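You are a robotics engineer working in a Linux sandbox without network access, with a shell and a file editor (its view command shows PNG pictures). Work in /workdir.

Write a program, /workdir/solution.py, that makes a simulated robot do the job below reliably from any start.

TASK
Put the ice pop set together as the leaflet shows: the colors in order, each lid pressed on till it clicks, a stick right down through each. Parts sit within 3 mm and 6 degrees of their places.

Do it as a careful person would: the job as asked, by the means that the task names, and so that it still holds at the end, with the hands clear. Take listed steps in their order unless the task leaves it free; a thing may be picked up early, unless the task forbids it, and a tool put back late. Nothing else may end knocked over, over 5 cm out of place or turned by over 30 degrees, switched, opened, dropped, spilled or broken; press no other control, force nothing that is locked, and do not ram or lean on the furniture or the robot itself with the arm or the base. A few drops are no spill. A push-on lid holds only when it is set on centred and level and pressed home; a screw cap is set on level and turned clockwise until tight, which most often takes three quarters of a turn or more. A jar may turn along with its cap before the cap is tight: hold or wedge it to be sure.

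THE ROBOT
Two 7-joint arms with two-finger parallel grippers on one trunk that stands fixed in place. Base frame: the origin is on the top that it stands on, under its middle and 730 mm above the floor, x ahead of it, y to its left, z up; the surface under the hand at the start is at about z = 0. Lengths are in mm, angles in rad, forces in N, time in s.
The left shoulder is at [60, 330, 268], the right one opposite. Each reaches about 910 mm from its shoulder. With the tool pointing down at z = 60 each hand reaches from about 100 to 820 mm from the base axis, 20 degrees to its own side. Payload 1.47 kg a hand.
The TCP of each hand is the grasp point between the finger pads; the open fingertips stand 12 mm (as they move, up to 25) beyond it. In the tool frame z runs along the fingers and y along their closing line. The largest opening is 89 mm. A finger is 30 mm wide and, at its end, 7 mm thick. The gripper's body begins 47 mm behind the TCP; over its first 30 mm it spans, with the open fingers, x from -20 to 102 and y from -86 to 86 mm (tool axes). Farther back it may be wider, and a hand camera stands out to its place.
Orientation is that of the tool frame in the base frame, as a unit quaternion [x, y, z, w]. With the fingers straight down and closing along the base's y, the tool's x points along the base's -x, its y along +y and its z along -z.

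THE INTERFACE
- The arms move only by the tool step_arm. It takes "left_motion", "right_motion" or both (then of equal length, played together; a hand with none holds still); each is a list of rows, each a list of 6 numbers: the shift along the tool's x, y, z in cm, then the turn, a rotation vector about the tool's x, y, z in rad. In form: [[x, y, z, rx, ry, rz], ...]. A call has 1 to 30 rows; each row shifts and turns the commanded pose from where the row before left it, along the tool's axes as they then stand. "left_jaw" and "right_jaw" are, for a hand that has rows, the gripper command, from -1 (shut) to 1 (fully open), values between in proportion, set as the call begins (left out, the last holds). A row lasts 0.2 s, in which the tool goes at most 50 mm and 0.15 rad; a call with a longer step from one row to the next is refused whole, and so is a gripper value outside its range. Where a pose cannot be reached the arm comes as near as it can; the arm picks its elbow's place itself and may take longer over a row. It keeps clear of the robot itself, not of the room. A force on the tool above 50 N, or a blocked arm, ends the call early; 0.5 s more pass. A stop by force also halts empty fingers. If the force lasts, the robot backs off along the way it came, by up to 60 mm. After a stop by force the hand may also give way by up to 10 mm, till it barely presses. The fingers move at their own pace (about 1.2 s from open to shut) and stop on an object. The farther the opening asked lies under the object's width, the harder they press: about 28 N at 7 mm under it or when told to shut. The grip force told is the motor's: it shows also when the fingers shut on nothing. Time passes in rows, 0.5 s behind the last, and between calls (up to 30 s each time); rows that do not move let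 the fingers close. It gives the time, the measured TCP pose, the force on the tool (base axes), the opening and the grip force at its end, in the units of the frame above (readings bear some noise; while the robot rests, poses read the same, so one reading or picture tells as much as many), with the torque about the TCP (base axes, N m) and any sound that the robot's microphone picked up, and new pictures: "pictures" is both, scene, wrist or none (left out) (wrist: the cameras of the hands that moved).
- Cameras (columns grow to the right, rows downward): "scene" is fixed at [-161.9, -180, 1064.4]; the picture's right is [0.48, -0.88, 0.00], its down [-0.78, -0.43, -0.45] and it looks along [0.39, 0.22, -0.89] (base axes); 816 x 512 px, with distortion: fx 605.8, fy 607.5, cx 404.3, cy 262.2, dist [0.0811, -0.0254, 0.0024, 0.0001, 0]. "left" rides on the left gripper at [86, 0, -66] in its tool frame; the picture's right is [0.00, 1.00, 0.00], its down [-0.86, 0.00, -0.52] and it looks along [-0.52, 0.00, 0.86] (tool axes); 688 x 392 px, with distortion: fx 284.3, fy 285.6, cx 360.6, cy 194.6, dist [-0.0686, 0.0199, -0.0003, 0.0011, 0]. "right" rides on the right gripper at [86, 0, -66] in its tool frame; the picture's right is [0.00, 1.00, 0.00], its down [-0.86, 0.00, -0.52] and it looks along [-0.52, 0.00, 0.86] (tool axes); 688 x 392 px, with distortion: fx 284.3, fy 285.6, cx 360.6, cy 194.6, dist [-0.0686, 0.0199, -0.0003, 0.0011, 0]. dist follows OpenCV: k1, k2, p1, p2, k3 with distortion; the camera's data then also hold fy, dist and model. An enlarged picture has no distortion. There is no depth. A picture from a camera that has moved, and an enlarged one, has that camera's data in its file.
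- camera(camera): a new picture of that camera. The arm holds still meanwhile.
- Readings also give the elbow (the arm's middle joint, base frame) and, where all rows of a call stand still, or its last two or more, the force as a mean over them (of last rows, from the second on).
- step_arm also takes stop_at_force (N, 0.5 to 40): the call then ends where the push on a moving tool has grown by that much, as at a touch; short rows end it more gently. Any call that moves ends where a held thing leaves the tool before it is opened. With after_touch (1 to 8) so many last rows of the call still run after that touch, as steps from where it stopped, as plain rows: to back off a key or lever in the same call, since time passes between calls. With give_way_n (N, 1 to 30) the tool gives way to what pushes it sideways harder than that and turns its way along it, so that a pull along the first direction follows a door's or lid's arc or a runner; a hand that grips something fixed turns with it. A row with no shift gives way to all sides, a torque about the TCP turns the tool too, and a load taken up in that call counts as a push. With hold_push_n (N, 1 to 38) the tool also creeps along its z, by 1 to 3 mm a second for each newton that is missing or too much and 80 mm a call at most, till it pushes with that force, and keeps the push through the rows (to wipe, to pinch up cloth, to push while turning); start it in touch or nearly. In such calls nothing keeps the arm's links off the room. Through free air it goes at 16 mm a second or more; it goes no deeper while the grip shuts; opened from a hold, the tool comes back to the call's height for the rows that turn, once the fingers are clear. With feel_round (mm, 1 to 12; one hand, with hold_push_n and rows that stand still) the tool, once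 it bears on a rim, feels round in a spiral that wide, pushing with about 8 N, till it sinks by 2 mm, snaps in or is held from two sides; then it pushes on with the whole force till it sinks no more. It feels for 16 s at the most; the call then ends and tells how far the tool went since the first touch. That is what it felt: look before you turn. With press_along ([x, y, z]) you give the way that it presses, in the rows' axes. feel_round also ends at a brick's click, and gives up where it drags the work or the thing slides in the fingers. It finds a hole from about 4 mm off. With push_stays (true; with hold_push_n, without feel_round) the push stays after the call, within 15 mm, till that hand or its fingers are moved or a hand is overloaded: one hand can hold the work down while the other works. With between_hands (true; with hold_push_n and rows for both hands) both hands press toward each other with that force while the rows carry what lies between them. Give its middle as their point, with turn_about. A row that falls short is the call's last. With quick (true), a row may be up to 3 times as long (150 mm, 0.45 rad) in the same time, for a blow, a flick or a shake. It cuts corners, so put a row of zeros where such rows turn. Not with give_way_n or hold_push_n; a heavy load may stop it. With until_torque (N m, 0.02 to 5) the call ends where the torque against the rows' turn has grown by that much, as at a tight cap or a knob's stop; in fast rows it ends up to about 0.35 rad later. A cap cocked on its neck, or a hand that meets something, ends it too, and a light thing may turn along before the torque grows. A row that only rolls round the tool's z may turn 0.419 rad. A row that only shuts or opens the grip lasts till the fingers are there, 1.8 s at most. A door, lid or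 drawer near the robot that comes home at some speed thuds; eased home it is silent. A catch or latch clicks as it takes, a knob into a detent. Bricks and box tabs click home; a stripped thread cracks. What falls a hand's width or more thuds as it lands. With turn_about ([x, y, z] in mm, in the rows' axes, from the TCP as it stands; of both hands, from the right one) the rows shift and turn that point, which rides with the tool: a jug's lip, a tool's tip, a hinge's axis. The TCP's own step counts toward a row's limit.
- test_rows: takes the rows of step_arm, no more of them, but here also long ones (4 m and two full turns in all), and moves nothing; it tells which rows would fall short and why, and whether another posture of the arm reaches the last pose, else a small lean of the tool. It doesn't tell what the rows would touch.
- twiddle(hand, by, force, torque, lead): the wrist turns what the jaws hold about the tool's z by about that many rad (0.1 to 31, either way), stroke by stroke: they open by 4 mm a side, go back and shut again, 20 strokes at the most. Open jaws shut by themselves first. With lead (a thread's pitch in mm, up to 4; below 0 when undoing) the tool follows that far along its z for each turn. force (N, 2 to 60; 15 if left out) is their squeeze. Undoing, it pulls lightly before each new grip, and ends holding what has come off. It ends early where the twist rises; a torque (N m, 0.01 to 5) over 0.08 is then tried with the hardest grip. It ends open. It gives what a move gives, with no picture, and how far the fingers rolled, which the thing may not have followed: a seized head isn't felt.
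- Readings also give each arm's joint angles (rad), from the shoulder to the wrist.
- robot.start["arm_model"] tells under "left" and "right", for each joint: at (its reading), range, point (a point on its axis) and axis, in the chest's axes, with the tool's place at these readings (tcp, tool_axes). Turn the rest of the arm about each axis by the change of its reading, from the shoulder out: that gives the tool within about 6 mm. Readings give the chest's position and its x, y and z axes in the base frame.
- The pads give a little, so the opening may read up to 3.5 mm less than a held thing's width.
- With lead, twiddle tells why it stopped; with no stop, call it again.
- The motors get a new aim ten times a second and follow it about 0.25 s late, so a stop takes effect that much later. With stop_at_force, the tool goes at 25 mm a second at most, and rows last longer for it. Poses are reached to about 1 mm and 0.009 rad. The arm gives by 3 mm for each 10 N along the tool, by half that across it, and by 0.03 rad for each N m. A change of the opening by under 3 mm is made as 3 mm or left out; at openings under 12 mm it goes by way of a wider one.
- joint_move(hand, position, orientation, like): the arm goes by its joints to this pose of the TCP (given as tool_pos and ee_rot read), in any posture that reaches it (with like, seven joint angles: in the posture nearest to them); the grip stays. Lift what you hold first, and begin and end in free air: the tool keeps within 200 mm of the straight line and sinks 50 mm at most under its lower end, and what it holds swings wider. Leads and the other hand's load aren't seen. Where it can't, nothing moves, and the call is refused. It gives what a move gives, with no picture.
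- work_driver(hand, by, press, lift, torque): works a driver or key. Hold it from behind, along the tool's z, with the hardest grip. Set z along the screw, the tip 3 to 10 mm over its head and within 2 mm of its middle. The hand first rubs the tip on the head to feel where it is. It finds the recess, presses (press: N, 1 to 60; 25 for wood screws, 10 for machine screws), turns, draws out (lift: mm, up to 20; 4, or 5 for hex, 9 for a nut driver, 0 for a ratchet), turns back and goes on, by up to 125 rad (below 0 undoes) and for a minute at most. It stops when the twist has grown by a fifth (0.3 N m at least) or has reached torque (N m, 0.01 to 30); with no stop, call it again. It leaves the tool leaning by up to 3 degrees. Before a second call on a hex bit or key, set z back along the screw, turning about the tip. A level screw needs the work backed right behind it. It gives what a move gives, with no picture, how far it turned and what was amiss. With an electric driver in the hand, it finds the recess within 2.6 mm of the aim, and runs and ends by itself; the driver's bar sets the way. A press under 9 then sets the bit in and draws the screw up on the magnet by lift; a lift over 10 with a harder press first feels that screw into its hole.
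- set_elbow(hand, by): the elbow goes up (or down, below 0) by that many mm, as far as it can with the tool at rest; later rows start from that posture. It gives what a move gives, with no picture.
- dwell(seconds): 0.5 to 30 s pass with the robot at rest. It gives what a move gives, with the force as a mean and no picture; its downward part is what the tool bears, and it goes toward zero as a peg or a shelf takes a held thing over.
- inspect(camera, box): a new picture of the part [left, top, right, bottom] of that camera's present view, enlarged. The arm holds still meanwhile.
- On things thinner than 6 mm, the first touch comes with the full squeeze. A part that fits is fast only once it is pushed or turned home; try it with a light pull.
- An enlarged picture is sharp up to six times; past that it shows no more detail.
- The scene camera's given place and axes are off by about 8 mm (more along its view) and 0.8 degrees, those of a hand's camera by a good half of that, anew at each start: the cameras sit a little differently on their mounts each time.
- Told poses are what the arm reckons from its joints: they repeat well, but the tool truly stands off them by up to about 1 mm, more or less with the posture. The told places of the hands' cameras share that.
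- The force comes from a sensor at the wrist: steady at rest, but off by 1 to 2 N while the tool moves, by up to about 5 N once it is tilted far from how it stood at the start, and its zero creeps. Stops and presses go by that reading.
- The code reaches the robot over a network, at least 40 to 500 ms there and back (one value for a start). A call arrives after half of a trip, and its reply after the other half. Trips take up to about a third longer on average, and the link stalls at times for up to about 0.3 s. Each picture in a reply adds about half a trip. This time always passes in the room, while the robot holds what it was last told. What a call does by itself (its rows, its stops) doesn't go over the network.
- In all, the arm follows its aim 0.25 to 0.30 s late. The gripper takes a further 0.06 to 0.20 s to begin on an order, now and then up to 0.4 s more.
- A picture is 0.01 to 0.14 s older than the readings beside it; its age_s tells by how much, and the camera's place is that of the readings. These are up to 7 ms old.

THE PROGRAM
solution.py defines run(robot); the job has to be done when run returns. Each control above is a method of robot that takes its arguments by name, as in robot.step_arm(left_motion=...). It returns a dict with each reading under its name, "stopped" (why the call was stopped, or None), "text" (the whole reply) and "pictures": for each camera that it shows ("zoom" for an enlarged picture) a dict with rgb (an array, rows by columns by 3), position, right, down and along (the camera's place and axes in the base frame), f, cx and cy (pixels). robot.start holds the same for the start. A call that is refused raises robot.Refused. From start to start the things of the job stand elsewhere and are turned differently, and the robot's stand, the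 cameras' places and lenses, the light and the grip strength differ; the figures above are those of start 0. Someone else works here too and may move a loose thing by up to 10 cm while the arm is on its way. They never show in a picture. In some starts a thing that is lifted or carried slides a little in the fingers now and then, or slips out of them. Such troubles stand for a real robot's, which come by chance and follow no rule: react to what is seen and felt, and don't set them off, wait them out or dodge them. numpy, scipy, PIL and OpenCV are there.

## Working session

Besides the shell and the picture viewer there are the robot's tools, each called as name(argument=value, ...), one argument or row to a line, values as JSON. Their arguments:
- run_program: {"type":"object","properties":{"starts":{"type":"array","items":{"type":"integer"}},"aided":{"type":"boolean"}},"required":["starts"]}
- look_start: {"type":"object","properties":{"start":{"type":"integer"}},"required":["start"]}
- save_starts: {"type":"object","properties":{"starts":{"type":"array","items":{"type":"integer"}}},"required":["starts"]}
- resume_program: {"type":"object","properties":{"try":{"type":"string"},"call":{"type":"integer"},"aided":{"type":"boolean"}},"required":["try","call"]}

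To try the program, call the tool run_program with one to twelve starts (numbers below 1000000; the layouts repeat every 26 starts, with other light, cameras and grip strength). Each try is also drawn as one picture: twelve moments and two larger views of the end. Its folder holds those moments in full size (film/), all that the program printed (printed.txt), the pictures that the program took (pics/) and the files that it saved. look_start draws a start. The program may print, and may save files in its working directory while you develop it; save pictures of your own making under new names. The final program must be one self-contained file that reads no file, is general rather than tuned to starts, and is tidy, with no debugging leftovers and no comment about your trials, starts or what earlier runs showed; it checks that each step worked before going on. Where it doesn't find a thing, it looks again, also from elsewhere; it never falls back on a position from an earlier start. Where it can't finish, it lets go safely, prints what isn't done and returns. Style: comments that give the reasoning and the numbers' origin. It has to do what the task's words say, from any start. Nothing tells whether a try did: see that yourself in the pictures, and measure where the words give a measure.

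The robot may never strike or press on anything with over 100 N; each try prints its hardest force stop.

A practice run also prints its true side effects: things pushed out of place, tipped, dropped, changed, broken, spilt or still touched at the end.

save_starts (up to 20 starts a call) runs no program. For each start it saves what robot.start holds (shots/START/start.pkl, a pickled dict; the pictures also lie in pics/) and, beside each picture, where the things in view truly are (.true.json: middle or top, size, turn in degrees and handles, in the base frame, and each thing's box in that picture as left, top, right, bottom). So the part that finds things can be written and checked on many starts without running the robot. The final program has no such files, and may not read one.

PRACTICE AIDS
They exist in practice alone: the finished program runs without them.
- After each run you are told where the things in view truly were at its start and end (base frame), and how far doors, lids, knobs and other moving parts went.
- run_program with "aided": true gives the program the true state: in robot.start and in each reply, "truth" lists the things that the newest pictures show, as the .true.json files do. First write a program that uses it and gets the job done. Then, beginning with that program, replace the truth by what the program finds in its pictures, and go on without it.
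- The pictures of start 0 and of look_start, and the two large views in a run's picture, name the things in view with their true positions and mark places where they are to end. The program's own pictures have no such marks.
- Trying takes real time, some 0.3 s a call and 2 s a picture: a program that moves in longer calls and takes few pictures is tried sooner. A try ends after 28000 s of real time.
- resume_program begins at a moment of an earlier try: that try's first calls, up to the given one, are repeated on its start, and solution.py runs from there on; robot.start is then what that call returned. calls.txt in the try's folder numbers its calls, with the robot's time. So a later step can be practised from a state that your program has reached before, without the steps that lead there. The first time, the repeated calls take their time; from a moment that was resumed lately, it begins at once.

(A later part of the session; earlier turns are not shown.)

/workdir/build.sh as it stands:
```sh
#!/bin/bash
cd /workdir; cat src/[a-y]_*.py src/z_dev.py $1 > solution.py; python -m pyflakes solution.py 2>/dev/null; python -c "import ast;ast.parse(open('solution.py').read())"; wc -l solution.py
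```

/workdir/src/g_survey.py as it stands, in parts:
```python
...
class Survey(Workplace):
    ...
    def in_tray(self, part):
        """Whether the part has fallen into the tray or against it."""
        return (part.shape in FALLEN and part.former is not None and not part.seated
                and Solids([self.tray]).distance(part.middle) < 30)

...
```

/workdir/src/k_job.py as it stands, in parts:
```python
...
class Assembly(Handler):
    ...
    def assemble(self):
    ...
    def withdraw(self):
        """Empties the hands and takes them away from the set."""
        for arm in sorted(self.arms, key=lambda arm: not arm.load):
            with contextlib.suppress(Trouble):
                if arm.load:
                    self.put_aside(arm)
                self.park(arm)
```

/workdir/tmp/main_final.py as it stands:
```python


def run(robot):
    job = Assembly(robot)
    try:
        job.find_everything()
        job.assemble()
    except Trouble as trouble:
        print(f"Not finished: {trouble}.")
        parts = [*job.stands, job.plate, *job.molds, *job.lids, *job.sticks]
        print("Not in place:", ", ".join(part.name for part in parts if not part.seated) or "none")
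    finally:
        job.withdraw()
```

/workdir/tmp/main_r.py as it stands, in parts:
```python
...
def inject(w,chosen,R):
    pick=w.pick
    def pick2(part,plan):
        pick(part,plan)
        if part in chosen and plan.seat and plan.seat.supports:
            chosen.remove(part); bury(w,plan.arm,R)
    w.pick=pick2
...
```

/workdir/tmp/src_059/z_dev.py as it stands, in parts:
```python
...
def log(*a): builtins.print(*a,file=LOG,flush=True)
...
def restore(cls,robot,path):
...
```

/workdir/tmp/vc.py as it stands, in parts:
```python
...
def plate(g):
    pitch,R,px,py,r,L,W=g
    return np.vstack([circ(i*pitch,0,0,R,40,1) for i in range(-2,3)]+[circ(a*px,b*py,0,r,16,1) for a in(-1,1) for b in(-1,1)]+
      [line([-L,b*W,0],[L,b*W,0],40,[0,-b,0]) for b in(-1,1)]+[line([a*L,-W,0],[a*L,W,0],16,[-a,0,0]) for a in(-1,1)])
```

```bash
cd /workdir && cat >> tmp/bury.py <<'E'
def force_dismantling(w):
    ways=w.ways_to
    def ways2(part,pose,tight=False):
        if w.in_tray(part) and pose is part.pose and w.plate.seated and w.plate in w.things: return []
        return ways(part,pose,tight)
    w.ways_to=ways2
E
(cat tmp/bury.py; cat <<'E'
def run(robot):
    import traceback
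    w=restore(Assembly,robot,'/workdir/runs/059_start108/cp_631.pkl')
    inject(w,[w.sticks[3]],np.random.default_rng(2)); force_dismantling(w)
    try: w.assemble(); w.withdraw()
    except Exception:
        log(traceback.format_exc()); print(traceback.format_exc()[-300:])
E
) > tmp/main_r.py; ./build.sh tmp/main_r.py
```

```text
2627 solution.py
```

resume_program(
  try="059_start108",
  call=631,
)

```text
start 108: the program ran to its end; ended at 1302 s after 149 calls; force stops 0; side effects: none; picture: runs/061_start108/film.png
truly, at the start (base frame, mm): drip tray middle [307.0, 155.0, 9.0], turned -97.0 degrees; end stand middle [285.0, 488.0, 41.0], turned -124.0 degrees; end stand middle [383.0, 409.0, 41.0], turned -165.0 degrees; rack plate middle [419.0, 161.0, 5.0], turned 90.0 degrees; red pop mold middle [174.0, 251.0, 40.0], turned 16.0 degrees; wooden stick middle [556.0, -58.0, 73.0], turned -129.0 degrees; wooden stick middle [533.0, -86.0, 73.0], turned -129.0 degrees; yellow pop mold middle [145.0, 537.0, 40.0], turned -63.0 degrees; wooden stick middle [510.0, -114.0, 73.0], turned -129.0 degrees; green pop mold middle [265.0, 552.0, 40.0], turned -90.0 degrees; wooden stick middle [487.0, -142.0, 73.0], turned -129.0 degrees; purple pop mold middle [457.0, 548.0, 40.0], turned 44.0 degrees; wooden stick middle [464.0, -170.0, 73.0], turned -129.0 degrees; red mold lid middle [382.0, -107.0, 12.0], turned -110.0 degrees; orange mold lid middle [197.0, -268.0, 12.0], turned 159.0 degrees; green mold lid middle [89.0, 67.0, 12.0], turned 5.0 degrees
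truly, at the end (base frame, mm): drip tray middle [307.0, 155.0, 9.0], turned -97.0 degrees; end stand middle [322.0, 292.0, 45.0], turned 84.0 degrees; end stand middle [291.0, 18.0, 45.0], turned -96.0 degrees; rack plate middle [306.0, 156.0, 77.0], turned 84.0 degrees; red pop mold middle [318.0, 254.0, 60.0], turned 38.0 degrees; wooden stick middle [297.0, 55.0, 92.0], turned -135.0 degrees; orange pop mold middle [311.0, 205.0, 60.0], turned -102.0 degrees; wooden stick middle [301.0, 106.0, 92.0], turned -142.0 degrees; yellow pop mold middle [305.0, 155.0, 60.0], turned 126.0 degrees; wooden stick middle [305.0, 155.0, 92.0], turned -94.0 degrees; green pop mold middle [301.0, 106.0, 60.0], turned 166.0 degrees; wooden stick middle [311.0, 204.0, 92.0], turned -112.0 degrees; purple pop mold middle [296.0, 56.0, 60.0], turned -15.0 degrees; wooden stick middle [318.0, 254.0, 92.0], turned -8.0 degrees; red mold lid middle [318.0, 254.0, 103.0], turned -59.0 degrees; orange mold lid middle [311.0, 205.0, 103.0], turned -73.0 degrees
```

```bash
cd /workdir; python tmp/sm.py 061; grep -n "PLAN\|TROUBLE\|identify" runs/061_start108/log.txt | cut -c1-170
```

```text
061_start108:  i> [#648 INJECT -37 -33 60] [#651 stick DROP] i>45 i<
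  SEEN left [-0.11, 0.65] [0.24, -0.51] [0.47, -1.46] [-0.31, -0.42] [0.54, 0.64] [3.99, 3.84, 4.0, 3.74, 3.85]
   t 1273.1 cpu 12
3:PLAN stick right tilt 0 width 6 cost 0.09  [533.2, -85.1, 139.7, 50.5, -0.0, -180.0] [301.6, 106.5, 158.7, 68.7, 0.0, -180.0]
27:TROUBLE INJECT -37 -33 60
31:TROUBLE the stick slipped out of the hand
53:identify stick 0.74 0.96 [207.0, 272.2, 3.0, -111.3, 90.0, 0.0]
68:identify stick 0.77 0.92 [158.5, 146.1, 3.0, 68.8, 89.8, 0.0]
70:PLAN stick right tilt 45 width 6 cost 12.97  [165.0, 162.9, 28.9, 68.8, -45.2, 180.0] [327.3, 103.6, 140.8, -6.3, 45.0, 180.0]
129:PLAN stick left tilt 0 width 6 cost 0.02  [556.1, -57.3, 139.7, -39.5, 0.0, -180.0] [294.5, 55.9, 158.7, -51.2, 0.0, 180.0]
```

```bash
cd /workdir && ls && ls src tmp | head -120 && cat final.sh build.sh && wc -l src/*.py
```

```text
build.sh
final.sh
lib0.py
pics
probe.py
runs
shots
solution.py
src
start0
tmp
src:
a_geometry.py
b_vision.py
c_fitting.py
d_finding.py
e_arms.py
f_robot.py
g_survey.py
h_planning.py
i_handling.py
k_job.py
z_dev.py

tmp:
a.png
a1.png
b.png
b_all.py
b_held.py
b_held.sh
b_rest.py
b_slide.py
b_slide_show.py
b_white.py
b_white2.py
b_white3.py
br.sh
bury.py
c107.pkl
c107.py
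c107b.py
cal0.py
cal1.py
callno.py
dev.py
drops.py
e1.py
e10.py
e11.py
e12.py
e13.py
e14.py
e15.py
e16.py
e2.py
e3.py
e4.py
e5.py
e6.py
e60.py
e7.py
e8.py
e9.py
ed.py
final_a.py
fing.py
fs.py
h1.pkl
h2.pkl
idstat.py
idstat2.py
l0.png
l1.png
lay.pkl
lay.py
layouts.pkl
leaf.py
lg.sh
lids.py
lids2.py
lids3.py
m0.npy
m0.png
m1.png
m2.png
main_drop.py
main_final.py
main_full.py
main_p.py
main_plate.py
main_r.py
main_survey.py
main_x.py
mastfit.py
mc.py
mc1.txt
mc2.py
mc2.txt
mc_1.pkl
mc_2.pkl
mem.py
mk.py
mock
mock.py
mont.py
o1
o1.txt
o2
o2.txt
off.py
p1.txt
p2.txt
p_uni.py
pole.py
pr.py
pr2.py
probes.py
prof.py
res.sh
res2.sh
seg.sh
shares.py
sheet.py
simplan.py
slide.py
slides.py
slides2.py
sm.py
src_033
src_035
#!/bin/bash
cd /workdir
python - <<'PY'
import ast,glob,re
src=''.join(open(f).read() for f in sorted(glob.glob('src/[a-y]_*.py')))+open('tmp/main_final.py').read()
lines=src.split('\n'); drop=set()
for n in ast.walk(ast.parse(src)):
    if isinstance(n,ast.Expr) and isinstance(n.value,ast.Call) and getattr(n.value.func,'id','') in('note','keep','keep_case','checkpoint'):
        drop|=set(range(n.lineno-1,n.end_lineno))
out='\n'.join(l for k,l in enumerate(lines) if k not in drop)
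ast.parse(out); open('solution.py','w').write(out)
PY
python -m pyflakes solution.py; wc -l solution.py
#!/bin/bash
cd /workdir; cat src/[a-y]_*.py src/z_dev.py $1 > solution.py; python -m pyflakes solution.py 2>/dev/null; python -c "import ast;ast.parse(open('solution.py').read())"; wc -l solution.py
   341 src/a_geometry.py
   225 src/b_vision.py
   183 src/c_fitting.py
   149 src/d_finding.py
   238 src/e_arms.py
   251 src/f_robot.py
   284 src/g_survey.py
   294 src/h_planning.py
   362 src/i_handling.py
   184 src/k_job.py
    75 src/z_dev.py
  2586 total
```

```bash
cd /workdir && cat src/k_job.py && cat tmp/bury.py && cat tmp/main_r.py | tail -30
```

```text
# ---------------------------------------------------------------------------------------------
# The job
# ---------------------------------------------------------------------------------------------

MOVES = 12              # the most that one part is given, with relays and mishaps
# The plate's play on the pegs and a mold's in the plate add up to nearly 4 mm. Of the 3 mm allowed,
# the stick's play in the lid takes 0.5 and the measure's doubt as much again.
CENTRED = 1.7


class Assembly(Handler):
    """Works through the leaflet."""

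    def steps(self):
        """The leaflet's steps, each as a list of (part, seat)."""
        yield [(stand, Seat([self.tray], frame((x, 0, TRAY_FLOOR)), SOCKET_TOP - TRAY_FLOOR))
               for stand, x in zip(self.stands, (-SOCKET_X, SOCKET_X))]
        yield [(self.plate, Seat(self.stands, frame(STAND_TOP * UP), PEG_TOP - STAND_TOP))]
        if self.plate.pose[:3, 0] @ self.tray.pose[:3, 0] < 0:
            self.plate.pose = self.plate.pose @ frame(yaw=180)
        hung = PLATE_TOP - COLLAR_UNDERSIDE
        yield [(mold, Seat([self.plate], frame((PITCH * (k - 2), 0, hung)), COLLAR_UNDERSIDE))
               for k, mold in enumerate(self.molds)]
        yield [(lid, Seat([mold], frame(LID_ON_MOLD * UP), MOLD_TOP - LID_ON_MOLD))
               for lid, mold in zip(self.lids, self.molds)]
        below = LID_ON_MOLD - MOLD_FLOOR
        yield [(stick, Seat([lid], frame(-below * UP), LID_TOP + below))
               for stick, lid in zip(self.sticks, self.lids)]

    def still_to_do(self):
        """What is left of the first step that is not done."""
        left = ([(part, seat) for part, seat in step if not part.seated] for step in self.steps())
        return next(filter(None, left), [])

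    def next_move(self, to_do):
        """(part, plan). What has fallen into the tray comes first, as it may be in the others' way.
        A part that cannot go on from where it is is taken out into the open. Where that cannot be
        done, ways that have failed are tried again, and then its neighbours moved."""
        seats, parts = dict(to_do), [part for part, _ in to_do]
        for part in filter(self.in_tray, self.known()):
            if plan := (part in seats and self.route(part, seats[part])) or self.clear_away(part, [part]):
                return part, plan
            if move := self.uncover(part):
                return move
        while True:
            for part, seat in to_do:
                if plan := self.route(part, seat):
                    return part, plan
            stuck = [part for part in parts if not self.ways_to(part, part.pose)]
            for thing in stuck if self.failed else self.neighbours(parts):
                if plan := self.clear_away(thing, parts):
                    return thing, plan
            if not self.failed:
                raise Blocked(f"no hand can take the {parts[0].name} to its place")
            self.failed.clear()

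    def uncover(self, part):
        """(thing, plan) that takes the nearest mold out of the rack, or at last the plate off it; None
        if no hand would get at the part even then. The steps build the rack up again afterwards."""
        things = self.things
        self.things = [thing for thing in things if thing in self.stands or not thing.seated]
        ways = self.ways_to(part, part.pose, tight=True)
        self.things = things
        covers = [mold for mold in self.molds if mold.seated] or [self.plate] * self.plate.seated
        for cover in sorted(covers, key=lambda cover: np.linalg.norm(cover.middle - part.middle)):
            self.regroup(cover)
            if plan := ways and self.clear_away(cover, [part]):
                return cover, plan
        self.regroup()
        return None

    def regroup(self, leaving=None):
        """A mold that is out of the rack, or leaving it, counts as one thing with its lid and stick."""
        for mold, lid, stick in zip(self.molds, self.lids, self.sticks):
            whole = lid.seated and (mold is leaving or not mold.seated)
            if whole != (mold.shape is POP):
                mold.shape = POP if whole else MOLD
                for rider, height in ((lid, LID_ON_MOLD), (stick, MOLD_FLOOR))[:1 + stick.seated]:
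                    rider.pose = None if whole else shifted(mold.pose, height * UP)
                    rider.base = None if whole else self.tray

    def move(self, part, plan):
        """One move of a part. After a mishap the hand is emptied and the things are found again,
        so that the next move starts from what is truly there."""
        note("PLAN", part.name, plan.arm.hand, "tilt", plan.grip.tilt, "width", plan.grip.width, "cost", plan.cost, "relay" * (not (plan.seat and plan.seat.supports)), plan.pick, plan.place)
        arm, tool = plan.arm, plan.pick
        try:
            self.pick(part, plan)
            if not plan.seat:
                self.put_aside(arm)
                raise Missing(part, "has been set down by feel")
            tool = plan.place
            self.place(part, plan)
        except Trouble as trouble:
            note("TROUBLE", trouble)
            lost = [trouble.thing] if isinstance(trouble, Missing) else []
            if not isinstance(trouble, Dropped):
                self.failed.append((arm, tool))
            if arm.load:
                lost.append(part)
                with contextlib.suppress(Dropped):
                    self.put_aside(arm)
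            self.let_go(arm, arm.gap + 10 * isinstance(trouble, Dropped))
            if isinstance(trouble, Dropped) and distance(part.pose, part.former) < 40:
                part.pose, lost = part.former, []       # it has hardly left its place; the next look tells
            for thing in lost:
                self.find_again(thing)
        checkpoint(self, part.name)

    def assemble(self):
        self.floor = CRUISE - 15
        self.stands.sort(key=lambda stand: carry(inverse(self.tray.pose), stand.middle)[0])
        moves = collections.Counter()
        while to_do := self.still_to_do():
            part, plan = self.next_move(to_do)
            moves[part] += 1
            if moves[part] > MOVES:
                raise Trouble(f"the {part.name} would not go into its place")
            self.move(part, plan)
            self.regroup()
        self.centre_molds()

    def measure_set(self):
        """The way from each lid to its place over the tray. Lids and tray are measured in the same
        pictures, one picture at a time, so that the arm's errors cancel."""
        places = np.array([(PITCH * (k - 2), 0) for k in range(len(self.lids))])
        for arm in sorted(self.arms, key=lambda arm: arm.parked):
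            sums, weights = np.zeros(places.shape), np.zeros(len(places))
            for view in self.circle(arm, self.tray):
                (tray, trust), *lids = [
                    fit([view], thing, Solids(self.known(thing)), (3, 3, 0, 0, 0, bool(thing.shape.period)))
                    for thing in (self.tray, *self.lids)]
                weight = smoothstep(np.minimum([share for _, share in lids], trust), GOOD_FIT, 0.8)
                sums += weight[:, None] * [(inverse(tray) @ pose)[:2, 3] for pose, _ in lids]
                weights += weight
            if weights.min() > 1:
                note("SEEN", arm.hand, *(sums / weights[:, None] - places), weights)
                return (places - sums / weights[:, None]) @ self.tray.pose[:3, :2].T
        raise Trouble("the finished set could not be measured")

    def centre_molds(self):
        """Pressing lids and feeding sticks in shifts the molds within their play. Each that is too
        far off is taken by its lid's chimney, with the stick between the fingers, and moved back."""
        for rounds_left in range(6, -1, -1):
            off = [(k, way) for k, way in enumerate(self.measure_set()) if np.linalg.norm(way) > CENTRED]
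            if not off:
                return
            for k, way in off if rounds_left else ():
                with contextlib.suppress(Trouble):      # the next measure tells what has come of it
                    # Each nudge drags the plate, and with it the other molds, along by about a tenth.
                    self.nudge(self.lids[k], self.molds[k], way / (0.9 + 0.1 * len(off)))
            checkpoint(self, "nudge")
        raise Trouble("off their middles: " + ", ".join(
            f"the {self.molds[k].name} by {np.linalg.norm(way):.1f} mm" for k, way in off))

    def nudge(self, lid, mold, way):
        options = [(*self.approach(arm, grip, lid, lid.pose, CRUISE, [mold]), arm, grip)
                   for arm in self.arms for grip in GRIPS[LID] if not (grip.lean or grip.slant)]
        cost, tool, arm, grip = min(options, key=lambda each: each[0] + 10 * each[2].parked + each[3].cost)
        if not np.isfinite(cost):
            raise Blocked(f"no hand can get at the {lid.name}")
        try:
            self.grasp(lid, Plan(cost, arm, grip, lid.pose, tool), RACK_TOP)
            lid.pose = shifted(lid.pose, way)
            goal = lid.pose @ inverse(lid.grip)
            for _ in range(4):
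                if np.linalg.norm((goal - arm.pose)[:2, 3]) > 0.4:
                    self.glide(arm, goal, pause=2)
            note("NUDGE", lid.name, arm.hand, way, "left", (goal - arm.pose)[:3, 3], "force", arm.force)
        except Blocked:
            self.failed.append((arm, tool))
            raise
        finally:
            self.let_go(arm, grip.opening, RACK_TOP)

    def withdraw(self):
        """Empties the hands and takes them away from the set."""
        for arm in sorted(self.arms, key=lambda arm: not arm.load):
            with contextlib.suppress(Trouble):
                if arm.load:
                    self.put_aside(arm)
                self.park(arm)
def bury(w,arm,R):
    part=arm.load; room=w.room(arm,arm.gap+12,load=load_balls(part.shape,part.grip),floor=0.)
    ty=yaw_of(w.tray.pose); tools=[]; ys=[]
    for _ in range(2500):
        side=R.choice([-1,1]); x=R.uniform(-90,90); y=R.uniform(0,50); z=R.uniform(15,65)
        tool=tool_down((0,0,0),ty+90*side+R.uniform(-1,1)*(85 if part.shape in(STICK,MOLD) else 25),R.uniform(20,62))
        tools.append(shifted(tool,carry(w.tray.pose,(x,y*side,z))-carry(tool@part.grip,part.shape.middle))); ys.append(y+z/5)
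    j,ok=w.reach(arm,tools); ok[ok]=room.clearance(j[ok])>1.5
    for k in sorted(np.flatnonzero(ok),key=lambda k:ys[k]):
        path=[tools[k]@frame((0,0,-b)) for b in np.linspace(0,130 if part.shape is STICK else 90,10)]
        j,r=w.reach(arm,path); c=room.clearance(j)
        if r.all() and c.min()>1.5 and c[-1]>12:
            try: w.go(arm,path[-1])
            except Blocked: continue
            w.glide(arm,path[0],stride=8.,pause=2)
            log('TROUBLE INJECT %d %d %d'%tuple(carry(inverse(w.tray.pose),part.middle)))
            arm.load=None; w.glide(arm,gap=arm.gap+12,pause=4); w.glide(arm,path[-1],stride=15.,pause=2)
            w.glide(arm,shifted(arm.pose,60*UP),pause=2)
            part.former=shifted(part.former,50*UP) if distance(part.pose,part.former)<40 else part.former
            raise Dropped(part,'slipped out of the hand')
    log('TROUBLE NO INJECT')
def inject(w,chosen,R):
    pick=w.pick
    def pick2(part,plan):
        pick(part,plan)
        if part in chosen and plan.seat and plan.seat.supports:
            chosen.remove(part); bury(w,plan.arm,R)
    w.pick=pick2
def force_dismantling(w):
    ways=w.ways_to
    def ways2(part,pose,tight=False):
        if w.in_tray(part) and pose is part.pose and w.plate.seated and w.plate in w.things: return []
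        return ways(part,pose,tight)
    w.ways_to=ways2
        if r.all() and c.min()>1.5 and c[-1]>12:
            try: w.go(arm,path[-1])
            except Blocked: continue
            w.glide(arm,path[0],stride=8.,pause=2)
            log('TROUBLE INJECT %d %d %d'%tuple(carry(inverse(w.tray.pose),part.middle)))
            arm.load=None; w.glide(arm,gap=arm.gap+12,pause=4); w.glide(arm,path[-1],stride=15.,pause=2)
            w.glide(arm,shifted(arm.pose,60*UP),pause=2)
            part.former=shifted(part.former,50*UP) if distance(part.pose,part.former)<40 else part.former
            raise Dropped(part,'slipped out of the hand')
    log('TROUBLE NO INJECT')
def inject(w,chosen,R):
    pick=w.pick
    def pick2(part,plan):
        pick(part,plan)
        if part in chosen and plan.seat and plan.seat.supports:
            chosen.remove(part); bury(w,plan.arm,R)
    w.pick=pick2
def force_dismantling(w):
    ways=w.ways_to
    def ways2(part,pose,tight=False):
        if w.in_tray(part) and pose is part.pose and w.plate.seated and w.plate in w.things: return []
        return ways(part,pose,tight)
    w.ways_to=ways2
def run(robot):
    import traceback
    w=restore(Assembly,robot,'/workdir/runs/059_start108/cp_631.pkl')
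    inject(w,[w.sticks[3]],np.random.default_rng(2)); force_dismantling(w)
    try: w.assemble(); w.withdraw()
    except Exception:
        log(traceback.format_exc()); print(traceback.format_exc()[-300:])
```

```bash
cd /workdir && cat src/h_planning.py
```

```text
# ---------------------------------------------------------------------------------------------
# Planning: which hand takes a part, and how
# ---------------------------------------------------------------------------------------------

CRUISE = 100.0          # fingertips and loads travel this high, above the loose parts (82 at most)
LID_TIPS_BACK = 40.0    # a lid let go on its edge at this lean settles upright; by its shape, up to 64


class Grip:
    """A way to hold a part that has that lean (and spin about its own z): where it is that wide, at
    that point of it. The fingers' lowest corner comes depth mm below the point. A tilted hand reaches
    nearer or farther, but has less of its pads on the part. With shy, the point lies that share of
    the way over to their foremost corner, which keeps them back from a column that the part stands
    against. A fallen part is taken with the hand tilted one way and set upright with it tilted the
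    other, so half its lean is the best tilt. A tight grip only lifts it out of a tight place."""

    def __init__(self, width, point, depth, tilt, yaw=0.0, lean=0.0, spin=0.0, cost=0.0, shy=0.0,
                 slant=0.0, tight=False):
        self.width, self.tilt, self.lean, self.tight = width, tilt, lean, tight
        self.opening = min(width + (8 if tight else 16), WIDEST)
        # These grips serve under the robot's shoulder, so their way up has to slant.
        self.slant = 0.7 if shy or (abs(tilt) > 40 and not lean) else slant
        self.cost = cost + abs(abs(tilt) - (0 if tight else lean / 2)) / 2 + 40 * self.slant + 10 * shy
        sin, cos = np.sin(np.radians(tilt)), np.cos(np.radians(tilt))
        # The point lies on the pads, as far from their ends as from one of their sides.
        inset = depth / (cos + abs(sin))
        across = np.sign(sin) * (15 - inset) * (1 - 2 * shy)
        self.pinch = np.array([-across, 0, fingertip_reach(width) - inset])     # in the tool frame
        rest = frame(pitch=lean) @ frame(yaw=spin)
        self.tool = (inverse(rest) @ tool_down(carry(rest, np.r_[0, 0, point][-3:]), yaw, tilt)
                     @ frame(-self.pinch))

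    def fits(self, gap):
        """The opening reads up to 3.5 mm under a held thing's width."""
        return max(self.width - 4.5, 2) < gap < self.width + 2


def way_up(tool, slant):
    """A hand's way for each mm of height, along its pads. On a slant a tilted hand also draws back."""
    ahead, across = tool[:3, 2] * (1, 1, 0), tool[:3, 1]
    way = UP - slant * ahead / max(np.linalg.norm(ahead), 0.3)
    if abs(across[2]) > 0.1:
        way -= (way @ across) * across
    return way / max(way[2], 0.3)


def grips(width, point, depth, tilts=(0, 15, -15, 23, -23, 30, -30, 45, 60), **how):
    return [Grip(width, point, depth, tilt, **how) for tilt in tilts]


# With its camera upward a hand can tilt by 65 degrees over the table, with it downward by 35.
GRIPS = {
    STAND: (grips(12, 54, 12, yaw=90) + grips(56, 57, 12, cost=6)
            + grips(12, (0, 20, 54), 9, (30, 45, 60), yaw=90, shy=1)
            + grips(12, (0, 20, 54), 9, (-30, -45), yaw=-90, shy=1)
            + grips(56, 57, 8, (30, -30, 45, -45, 60), shy=1)
            + grips(56, 50, 5.5, (0, 30, 45, 60), lean=FALLEN[STAND][0])
            + grips(56, 30, 5.5, (0, 30, 45, 60), yaw=180, lean=FALLEN[STAND][0], cost=15)
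            + grips(12, (0, -14, 50), 12, (0, 45, 60), lean=90, spin=-90)),      # on its narrow side
    PLATE: (grips(56, 5, 3.5, [0])
            + grips(56, 7.5, 3, (0, 20, -20), cost=8)               # when it lies askew on something
            + grips(56, (45, 0, 7.5), 3, (0, 20, -20), cost=30)
            # With one edge against something: by the wall between the other and the middle hole.
            + grips(9.8, (0, 23.1, 5), 3.5, [0], cost=35) + grips(9.8, (0, -23.1, 5), 3.5, [0], cost=35)),
    MOLD: (grips(37, 74, 6.5)                   # by the neck, which stays above the plate
           + grips(43, 64, 8, (30, -30, 45, -45, 60), shy=1)
           + grips(43, 64, 14, (0, 22, 37, 52), lean=FALLEN[MOLD][0])
           + grips(43, 64, 14, (0, 30, 50), yaw=180, lean=FALLEN[MOLD][0], cost=15)
           + grips(30, 20, 9, (-35, -42), yaw=180, lean=180, shy=1)),
    LID: (grips(16, 18.5, 6)                    # by the chimney; the tips press on the deck
          + grips(44.3, 10, 1.6, (30, -30), shy=0.5, cost=30)
          + grips(44.3, 6, 9, (0, 65), lean=FALLEN[LID][0])
          + grips(44.3, 6, 9, (0, -35), yaw=180, lean=FALLEN[LID][0])
          + grips(44.3, 6, 7, [20], lean=180)),
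    STICK: (grips(6, STICK_LENGTH - 15, 10, (0, 15, -15, 30, -30))
            + grips(6, STICK_LENGTH - 25, 2.2, (30, 45, 60), lean=90)
            + grips(6, STICK_LENGTH / 2, 2.2, (0, 30, 60), lean=90)),
    POP: grips(16, LID_ON_MOLD + 18.5, 6, (0, 15, -15, 23, -23, 30, -30)),      # by the lid's chimney
}


def tight_grips(lean, *holds, yaws=(0, 180), spin=0.0):
    """Tight grips for each (width, point, depth), from both sides, also for under the rack."""
    tilts = (0, 15, 30, 45, 60, -15, -30)
    return [Grip(*hold, tilt, yaw, lean, spin, slant=slant, tight=True)
            for hold, yaw, slant, tilt in itertools.product(holds, yaws, (0, 0.7, 1.5), tilts)]


# Anywhere along the part, or from end to end; an upright stand by one of its pegs; a stand on its
# narrow side and a plate on its edge by their faces.
TIGHT_GRIPS = {
    STAND: (tight_grips(FALLEN[STAND][0], (56, 4, 8), (56, 30, 6.5), (56, 62, 4.5))
            + tight_grips(FALLEN[STAND][0], (82, (0, -PEG_Y, 41), 6.2), (82, (0, PEG_Y, 41), 6.2),
                          yaws=(90, 270))
            + tight_grips(0, (7, (0, PEG_Y, 76), 6), yaws=range(0, 360, 45))
            + tight_grips(90, (12, (0, -20, 42), 8), spin=-90)),
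    PLATE: (tight_grips(0, (56, 7.5, 3), (56, (45, 0, 7.5), 3))
            + tight_grips(90, (10, (0, -22, 5), 6), (10, (45, -22, 5), 6), (10, (-45, -22, 5), 6),
                          yaws=(90, 270), spin=-90)),
    MOLD: (tight_grips(FALLEN[MOLD][0], (27.5, 6, 7), (32, 35, 7), (43, 70, 7))
           + tight_grips(FALLEN[MOLD][0], (80, 40, 6), yaws=(90, 270))
           + tight_grips(180, (27.5, 6, 7), yaws=[0])),
    LID: (tight_grips(FALLEN[LID][0], (44.3, 6, 5)) + tight_grips(180, (44.3, 6, 5), yaws=[0])
          + tight_grips(90, (LID_DECK, (-18, 0, 6), 5), yaws=(90, 270))),
    STICK: tight_grips(90, *((6, STICK_LENGTH - back, 2.2) for back in (5, 25, 45, STICK_LENGTH / 2))),
}


class Seat:
    """Where a part goes: at offset from the middle of its supports, depth mm after it enters.
    A seat without supports is a spot on the table; there it may be let go in another pose."""

    def __init__(self, supports, offset, depth=0.0, slanted=None):
        self.supports, self.offset, self.depth, self.slanted = supports, offset, depth, slanted

    @property
    def pose(self):
        if len(self.supports) == 2:
            first, second = (support.pose[:3, 3] for support in self.supports)
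            x, y, _ = second - first
            return frame((first + second) / 2, np.degrees(np.arctan2(y, x))) @ self.offset
        return self.supports[0].pose @ self.offset if self.supports else self.offset

    @property
    def release(self):
        return self.pose if self.slanted is None else self.slanted

    @property
    def rise(self):
        """From seated to the height at which the part arrives."""
        return max(CRUISE - self.pose[2, 3], self.depth + 35) if self.supports else CRUISE


def spot_for(part, place, lean):
    """A seat on the table for a part that is let go with that lean."""
    release = place @ part.shape.lying(lean)
    return Seat([], place @ part.shape.lying(0), slanted=release) if lean < 45 else Seat([], release)


# Which hand takes the part with which grip from which pose, and how the tool stands at both ends.
Plan = collections.namedtuple("Plan", "cost arm grip start pick place seat", defaults=(None, None))


class Planner(Survey):
    """Plans how a part gets to its seat."""

    def __init__(self, robot):
        super().__init__(robot)
        self.failed = []            # (arm, tool pose) that did not work

    def approach(self, arm, grip, part, pose, rise, but=(), slant=0.0):
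        """The cost and tool pose of the best way to come down on a part that lies so, of those
        that its symmetry allows."""
        tools = np.array([pose @ frame(yaw=turn) @ grip.tool
                          for turn in np.arange(0, 360, part.shape.period or 15)])
        tools = [tool for tool in tools if tool[2, 2] < -0.3 and abs(tool[2, 1]) < 0.35 + 0.37 * grip.tight
                 and not any(who is arm and distance(tool, bad) < 25 and angle_between(tool, bad) < 20
                             for who, bad in self.failed)]
        if not tools:
            return np.inf, None
        joints, reached = self.reach(arm, [shifted(tool, height * way_up(tool, slant)) for tool in tools
                                           for height in (0, 15, rise / 2, rise)])
        joints, reached = joints.reshape(-1, 4, 7), reached.reshape(-1, 4).all(1)
        reached &= abs(np.diff(joints, axis=1)).max((1, 2)) < 0.8
        if not reached.any():
            return np.inf, None
        tools, joints, kin = np.array(tools)[reached], joints[reached], arm.kinematics
        room = self.room(arm, grip.opening, [part, *but], floor=0.0)
        clear = room.clearance(joints.reshape(-1, 7), True).reshape(-1, 4)
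        if slant:
            laden = self.room(arm, grip.width, [part], load_balls(part.shape, inverse(grip.tool)), floor=0.0)
            clear[:, 2] = np.minimum(clear[:, 2], laden.clearance(joints[:, 2]))
        slack = np.minimum(joints - kin.low, kin.high - joints).min((1, 2))
        costs = (np.where(clear.min(1) > 2, np.maximum(20 - clear, 0).sum(1) / 2, np.inf)
                 + 40 * np.maximum(0.3 - slack, 0) + 20 * np.maximum(1.1 - joints[..., 3].min(1), 0)
                 + 40 * abs(tools[:, 2, 1]) + abs(joints[:, 0, 6] - arm.joints[6]) / 4)
        for k in costs.argsort()[:np.isfinite(costs).sum()]:
            # The plate is thin enough to lie between those four heights.
            between = np.linspace(joints[k, :-1], joints[k, 1:], 6)[1:-1].reshape(-1, 7)
            if clear[k].min() > 20 or room.clearance(between, True).min() > 1:
                return costs[k], tools[k]
        return np.inf, None

    def comes_free(self, part, pose, up):
        """Whether the part passes everything on that way up, but for what it stands in."""
        points = carry(pose, np.linspace(part.shape.corners, part.shape.middle, 6))
        others = [thing for thing in self.known(part) + self.fixed
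                  if Solids([thing]).distance(points, 1).min() > -4]
        gaps = Solids(others).distance(np.array([points + height * up for height in range(0, 100, 5)]), 1)
        return gaps.min() > min(gaps[0].min(), 0) - 2.5

    def ways_to(self, part, pose, tight=False):
        """The first half of a plan for each way to take the part from that pose, best first."""
        starts = [pose]
        if part.shape is STICK and lean_of(pose) > 45:      # either end may become its top
            starts.append(restated(STICK, pose, reverse=True))
        choices = GRIPS[part.shape] + TIGHT_GRIPS.get(part.shape, []) * tight
        ways = []
        for start, arm, grip in itertools.product(starts, self.arms, choices):
            if abs(lean_of(start) - grip.lean) < 75:
                cost, tool = self.approach(arm, grip, part, start, CRUISE, slant=grip.slant)
                if np.isfinite(cost) and (pose is not part.pose or part.former is None
                                          or self.comes_free(part, start, way_up(tool, grip.slant))):
                    ways.append(Plan(cost + grip.cost, arm, grip, start, tool))
        return sorted(ways, key=lambda way: way.cost)

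    def approach_seat(self, arm, grip, part, seat):
        """Like approach, for the seat. A part that lay on its side is first stood on the table, to be
        taken anew where the camera sees it well; a stick alone cannot stand. A slanting grip is a last
        resort for a seat, and so is a tilted one for a lid, which level fingertips press most evenly."""
        pressed = part.shape is LID and bool(seat.supports)
        if seat.supports and ((grip.lean and part.shape is not STICK) or (pressed and grip.width > 16)):
            return np.inf, None
        cost, tool = self.approach(arm, grip, part, seat.release, seat.rise, seat.supports * pressed)
        return cost + 80 * bool(seat.supports and grip.slant) + 60 * bool(pressed and grip.tilt), tool

    def plan(self, part, ways, seat):
        """The best plan to take the part to the seat in one of these ways; None if there is none."""
        best = None
        for way in ways:
            if not (best and best.cost < way.cost):
                cost, place = self.approach_seat(way.arm, way.grip, part, seat)
                if way.cost + cost < (best.cost if best else np.inf):
                    best = way._replace(cost=way.cost + cost, place=place, seat=seat)
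        return best

    def free_spots(self, part, lean=0.0):
        """Seats on the table with room round them, those nearest to the part and tray first."""
        spots = grid(range(-100, 640, 30), range(-660, 661, 30), [0])
        yaws = np.arange(0, 360 if lean > 10 else part.shape.period or 1, 45)
        # Its footprint is taken for a row of discs.
        half = abs(carry(part.shape.lying(lean), part.shape.corners)).max(0) * (1, 1, 0)
        radius = half[:2].min()
        spine = np.linspace(-1, 1, 1 + 2 * int(half.max() / radius))[:, None] * np.maximum(half - radius, 0)
        discs = spots[:, None, None] + [carry(frame(15 * UP, yaw), spine) for yaw in yaws]
        room = Solids(self.known(part) + self.fixed).distance(discs, radius + 70)
        for normal, place, _ in self.sides:
            room = np.minimum(room, place - discs @ normal - 30)
        room = room.min(2) - radius
        detour = sum(np.linalg.norm(spots - thing.pose[:3, 3], axis=1) for thing in (part, self.tray))
        chosen = []
        for k in np.argsort(detour / 8 - np.minimum(room.max(1), 70)):
            if room[k].max() > 25 and all(np.linalg.norm(spots[k] - spots[other]) > 60 for other in chosen):
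                chosen.append(k)
        return [spot_for(part, frame(spots[k], yaw), lean) for k in chosen[:25] for yaw in yaws[room[k] > 25]]

    def route(self, part, seat):
        """The next move toward the seat; None if there is none. Where no one grip serves both
        ends, that is a move to a free spot from which another grip, or the other hand, goes on.
        A part that cannot be set upright from where it lies is first laid down elsewhere."""
        ways = self.ways_to(part, part.pose)
        best = self.plan(part, ways, seat)
        lowest = best.cost if best else np.inf
        upright = LID_TIPS_BACK if part.shape is LID and lean_of(part.pose) > 75 else 0
        leans = [upright] * (part.shape is not STICK)
        if part.shape is STICK or lean_of(part.pose) > 10:
            leans += FALLEN[part.shape][:1]
        for lean in leans if ways else ():
            for count, stop in enumerate(self.free_spots(part, lean) if lean == upright or not best else ()):
                if lowest < 40 + 4 * count:
                    break
                goal = seat
                if lean != upright and part.shape is not STICK:
                    goal = spot_for(part, stop.pose @ inverse(part.shape.lying(lean)), upright)
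                first = self.plan(part, ways, stop)
                second = first and self.plan(part, self.ways_to(part, stop.pose), goal)
                if second and first.cost + second.cost + 30 < lowest:
                    best, lowest = first, first.cost + second.cost + 30
        return best

    def clear_away(self, thing, parts):
        """A plan that takes the thing out into the open, away from these parts, and lays it down
        as it lay or in the nearest way that it can rest; None if there is none. Where the hand
        cannot lay a fallen part down squarely, the plan has no seat, and that is left to its feel."""
        ways = self.ways_to(thing, thing.pose, tight=True)
        if not ways:
            return None
        now = lean_of(thing.pose)
        rest = min([0] + FALLEN[thing.shape], key=lambda lean: abs(lean - now))
        for lean in [rest] + [now] * int(thing.shape is not PLATE and min(now, 3 * abs(now - rest)) > 45):
            for spot in self.free_spots(thing, lean):
                if min(distance(spot.pose, part.pose) for part in parts) > 130 + thing.shape.radius:
                    if plan := self.plan(thing, ways, spot):
                        return plan
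        return ways[0] if now > 10 and thing in parts else None

    def neighbours(self, parts):
        """These parts and the loose ones near them, the nearest first."""
        nearness = {thing: min(distance(thing.pose, part.pose) for part in parts) for thing in self.known()
                    if thing.shape in FALLEN and not (thing.seated or thing.base)}
        return [thing for thing in sorted(nearness, key=nearness.get)
                if nearness[thing] < 100 + thing.shape.radius]
```

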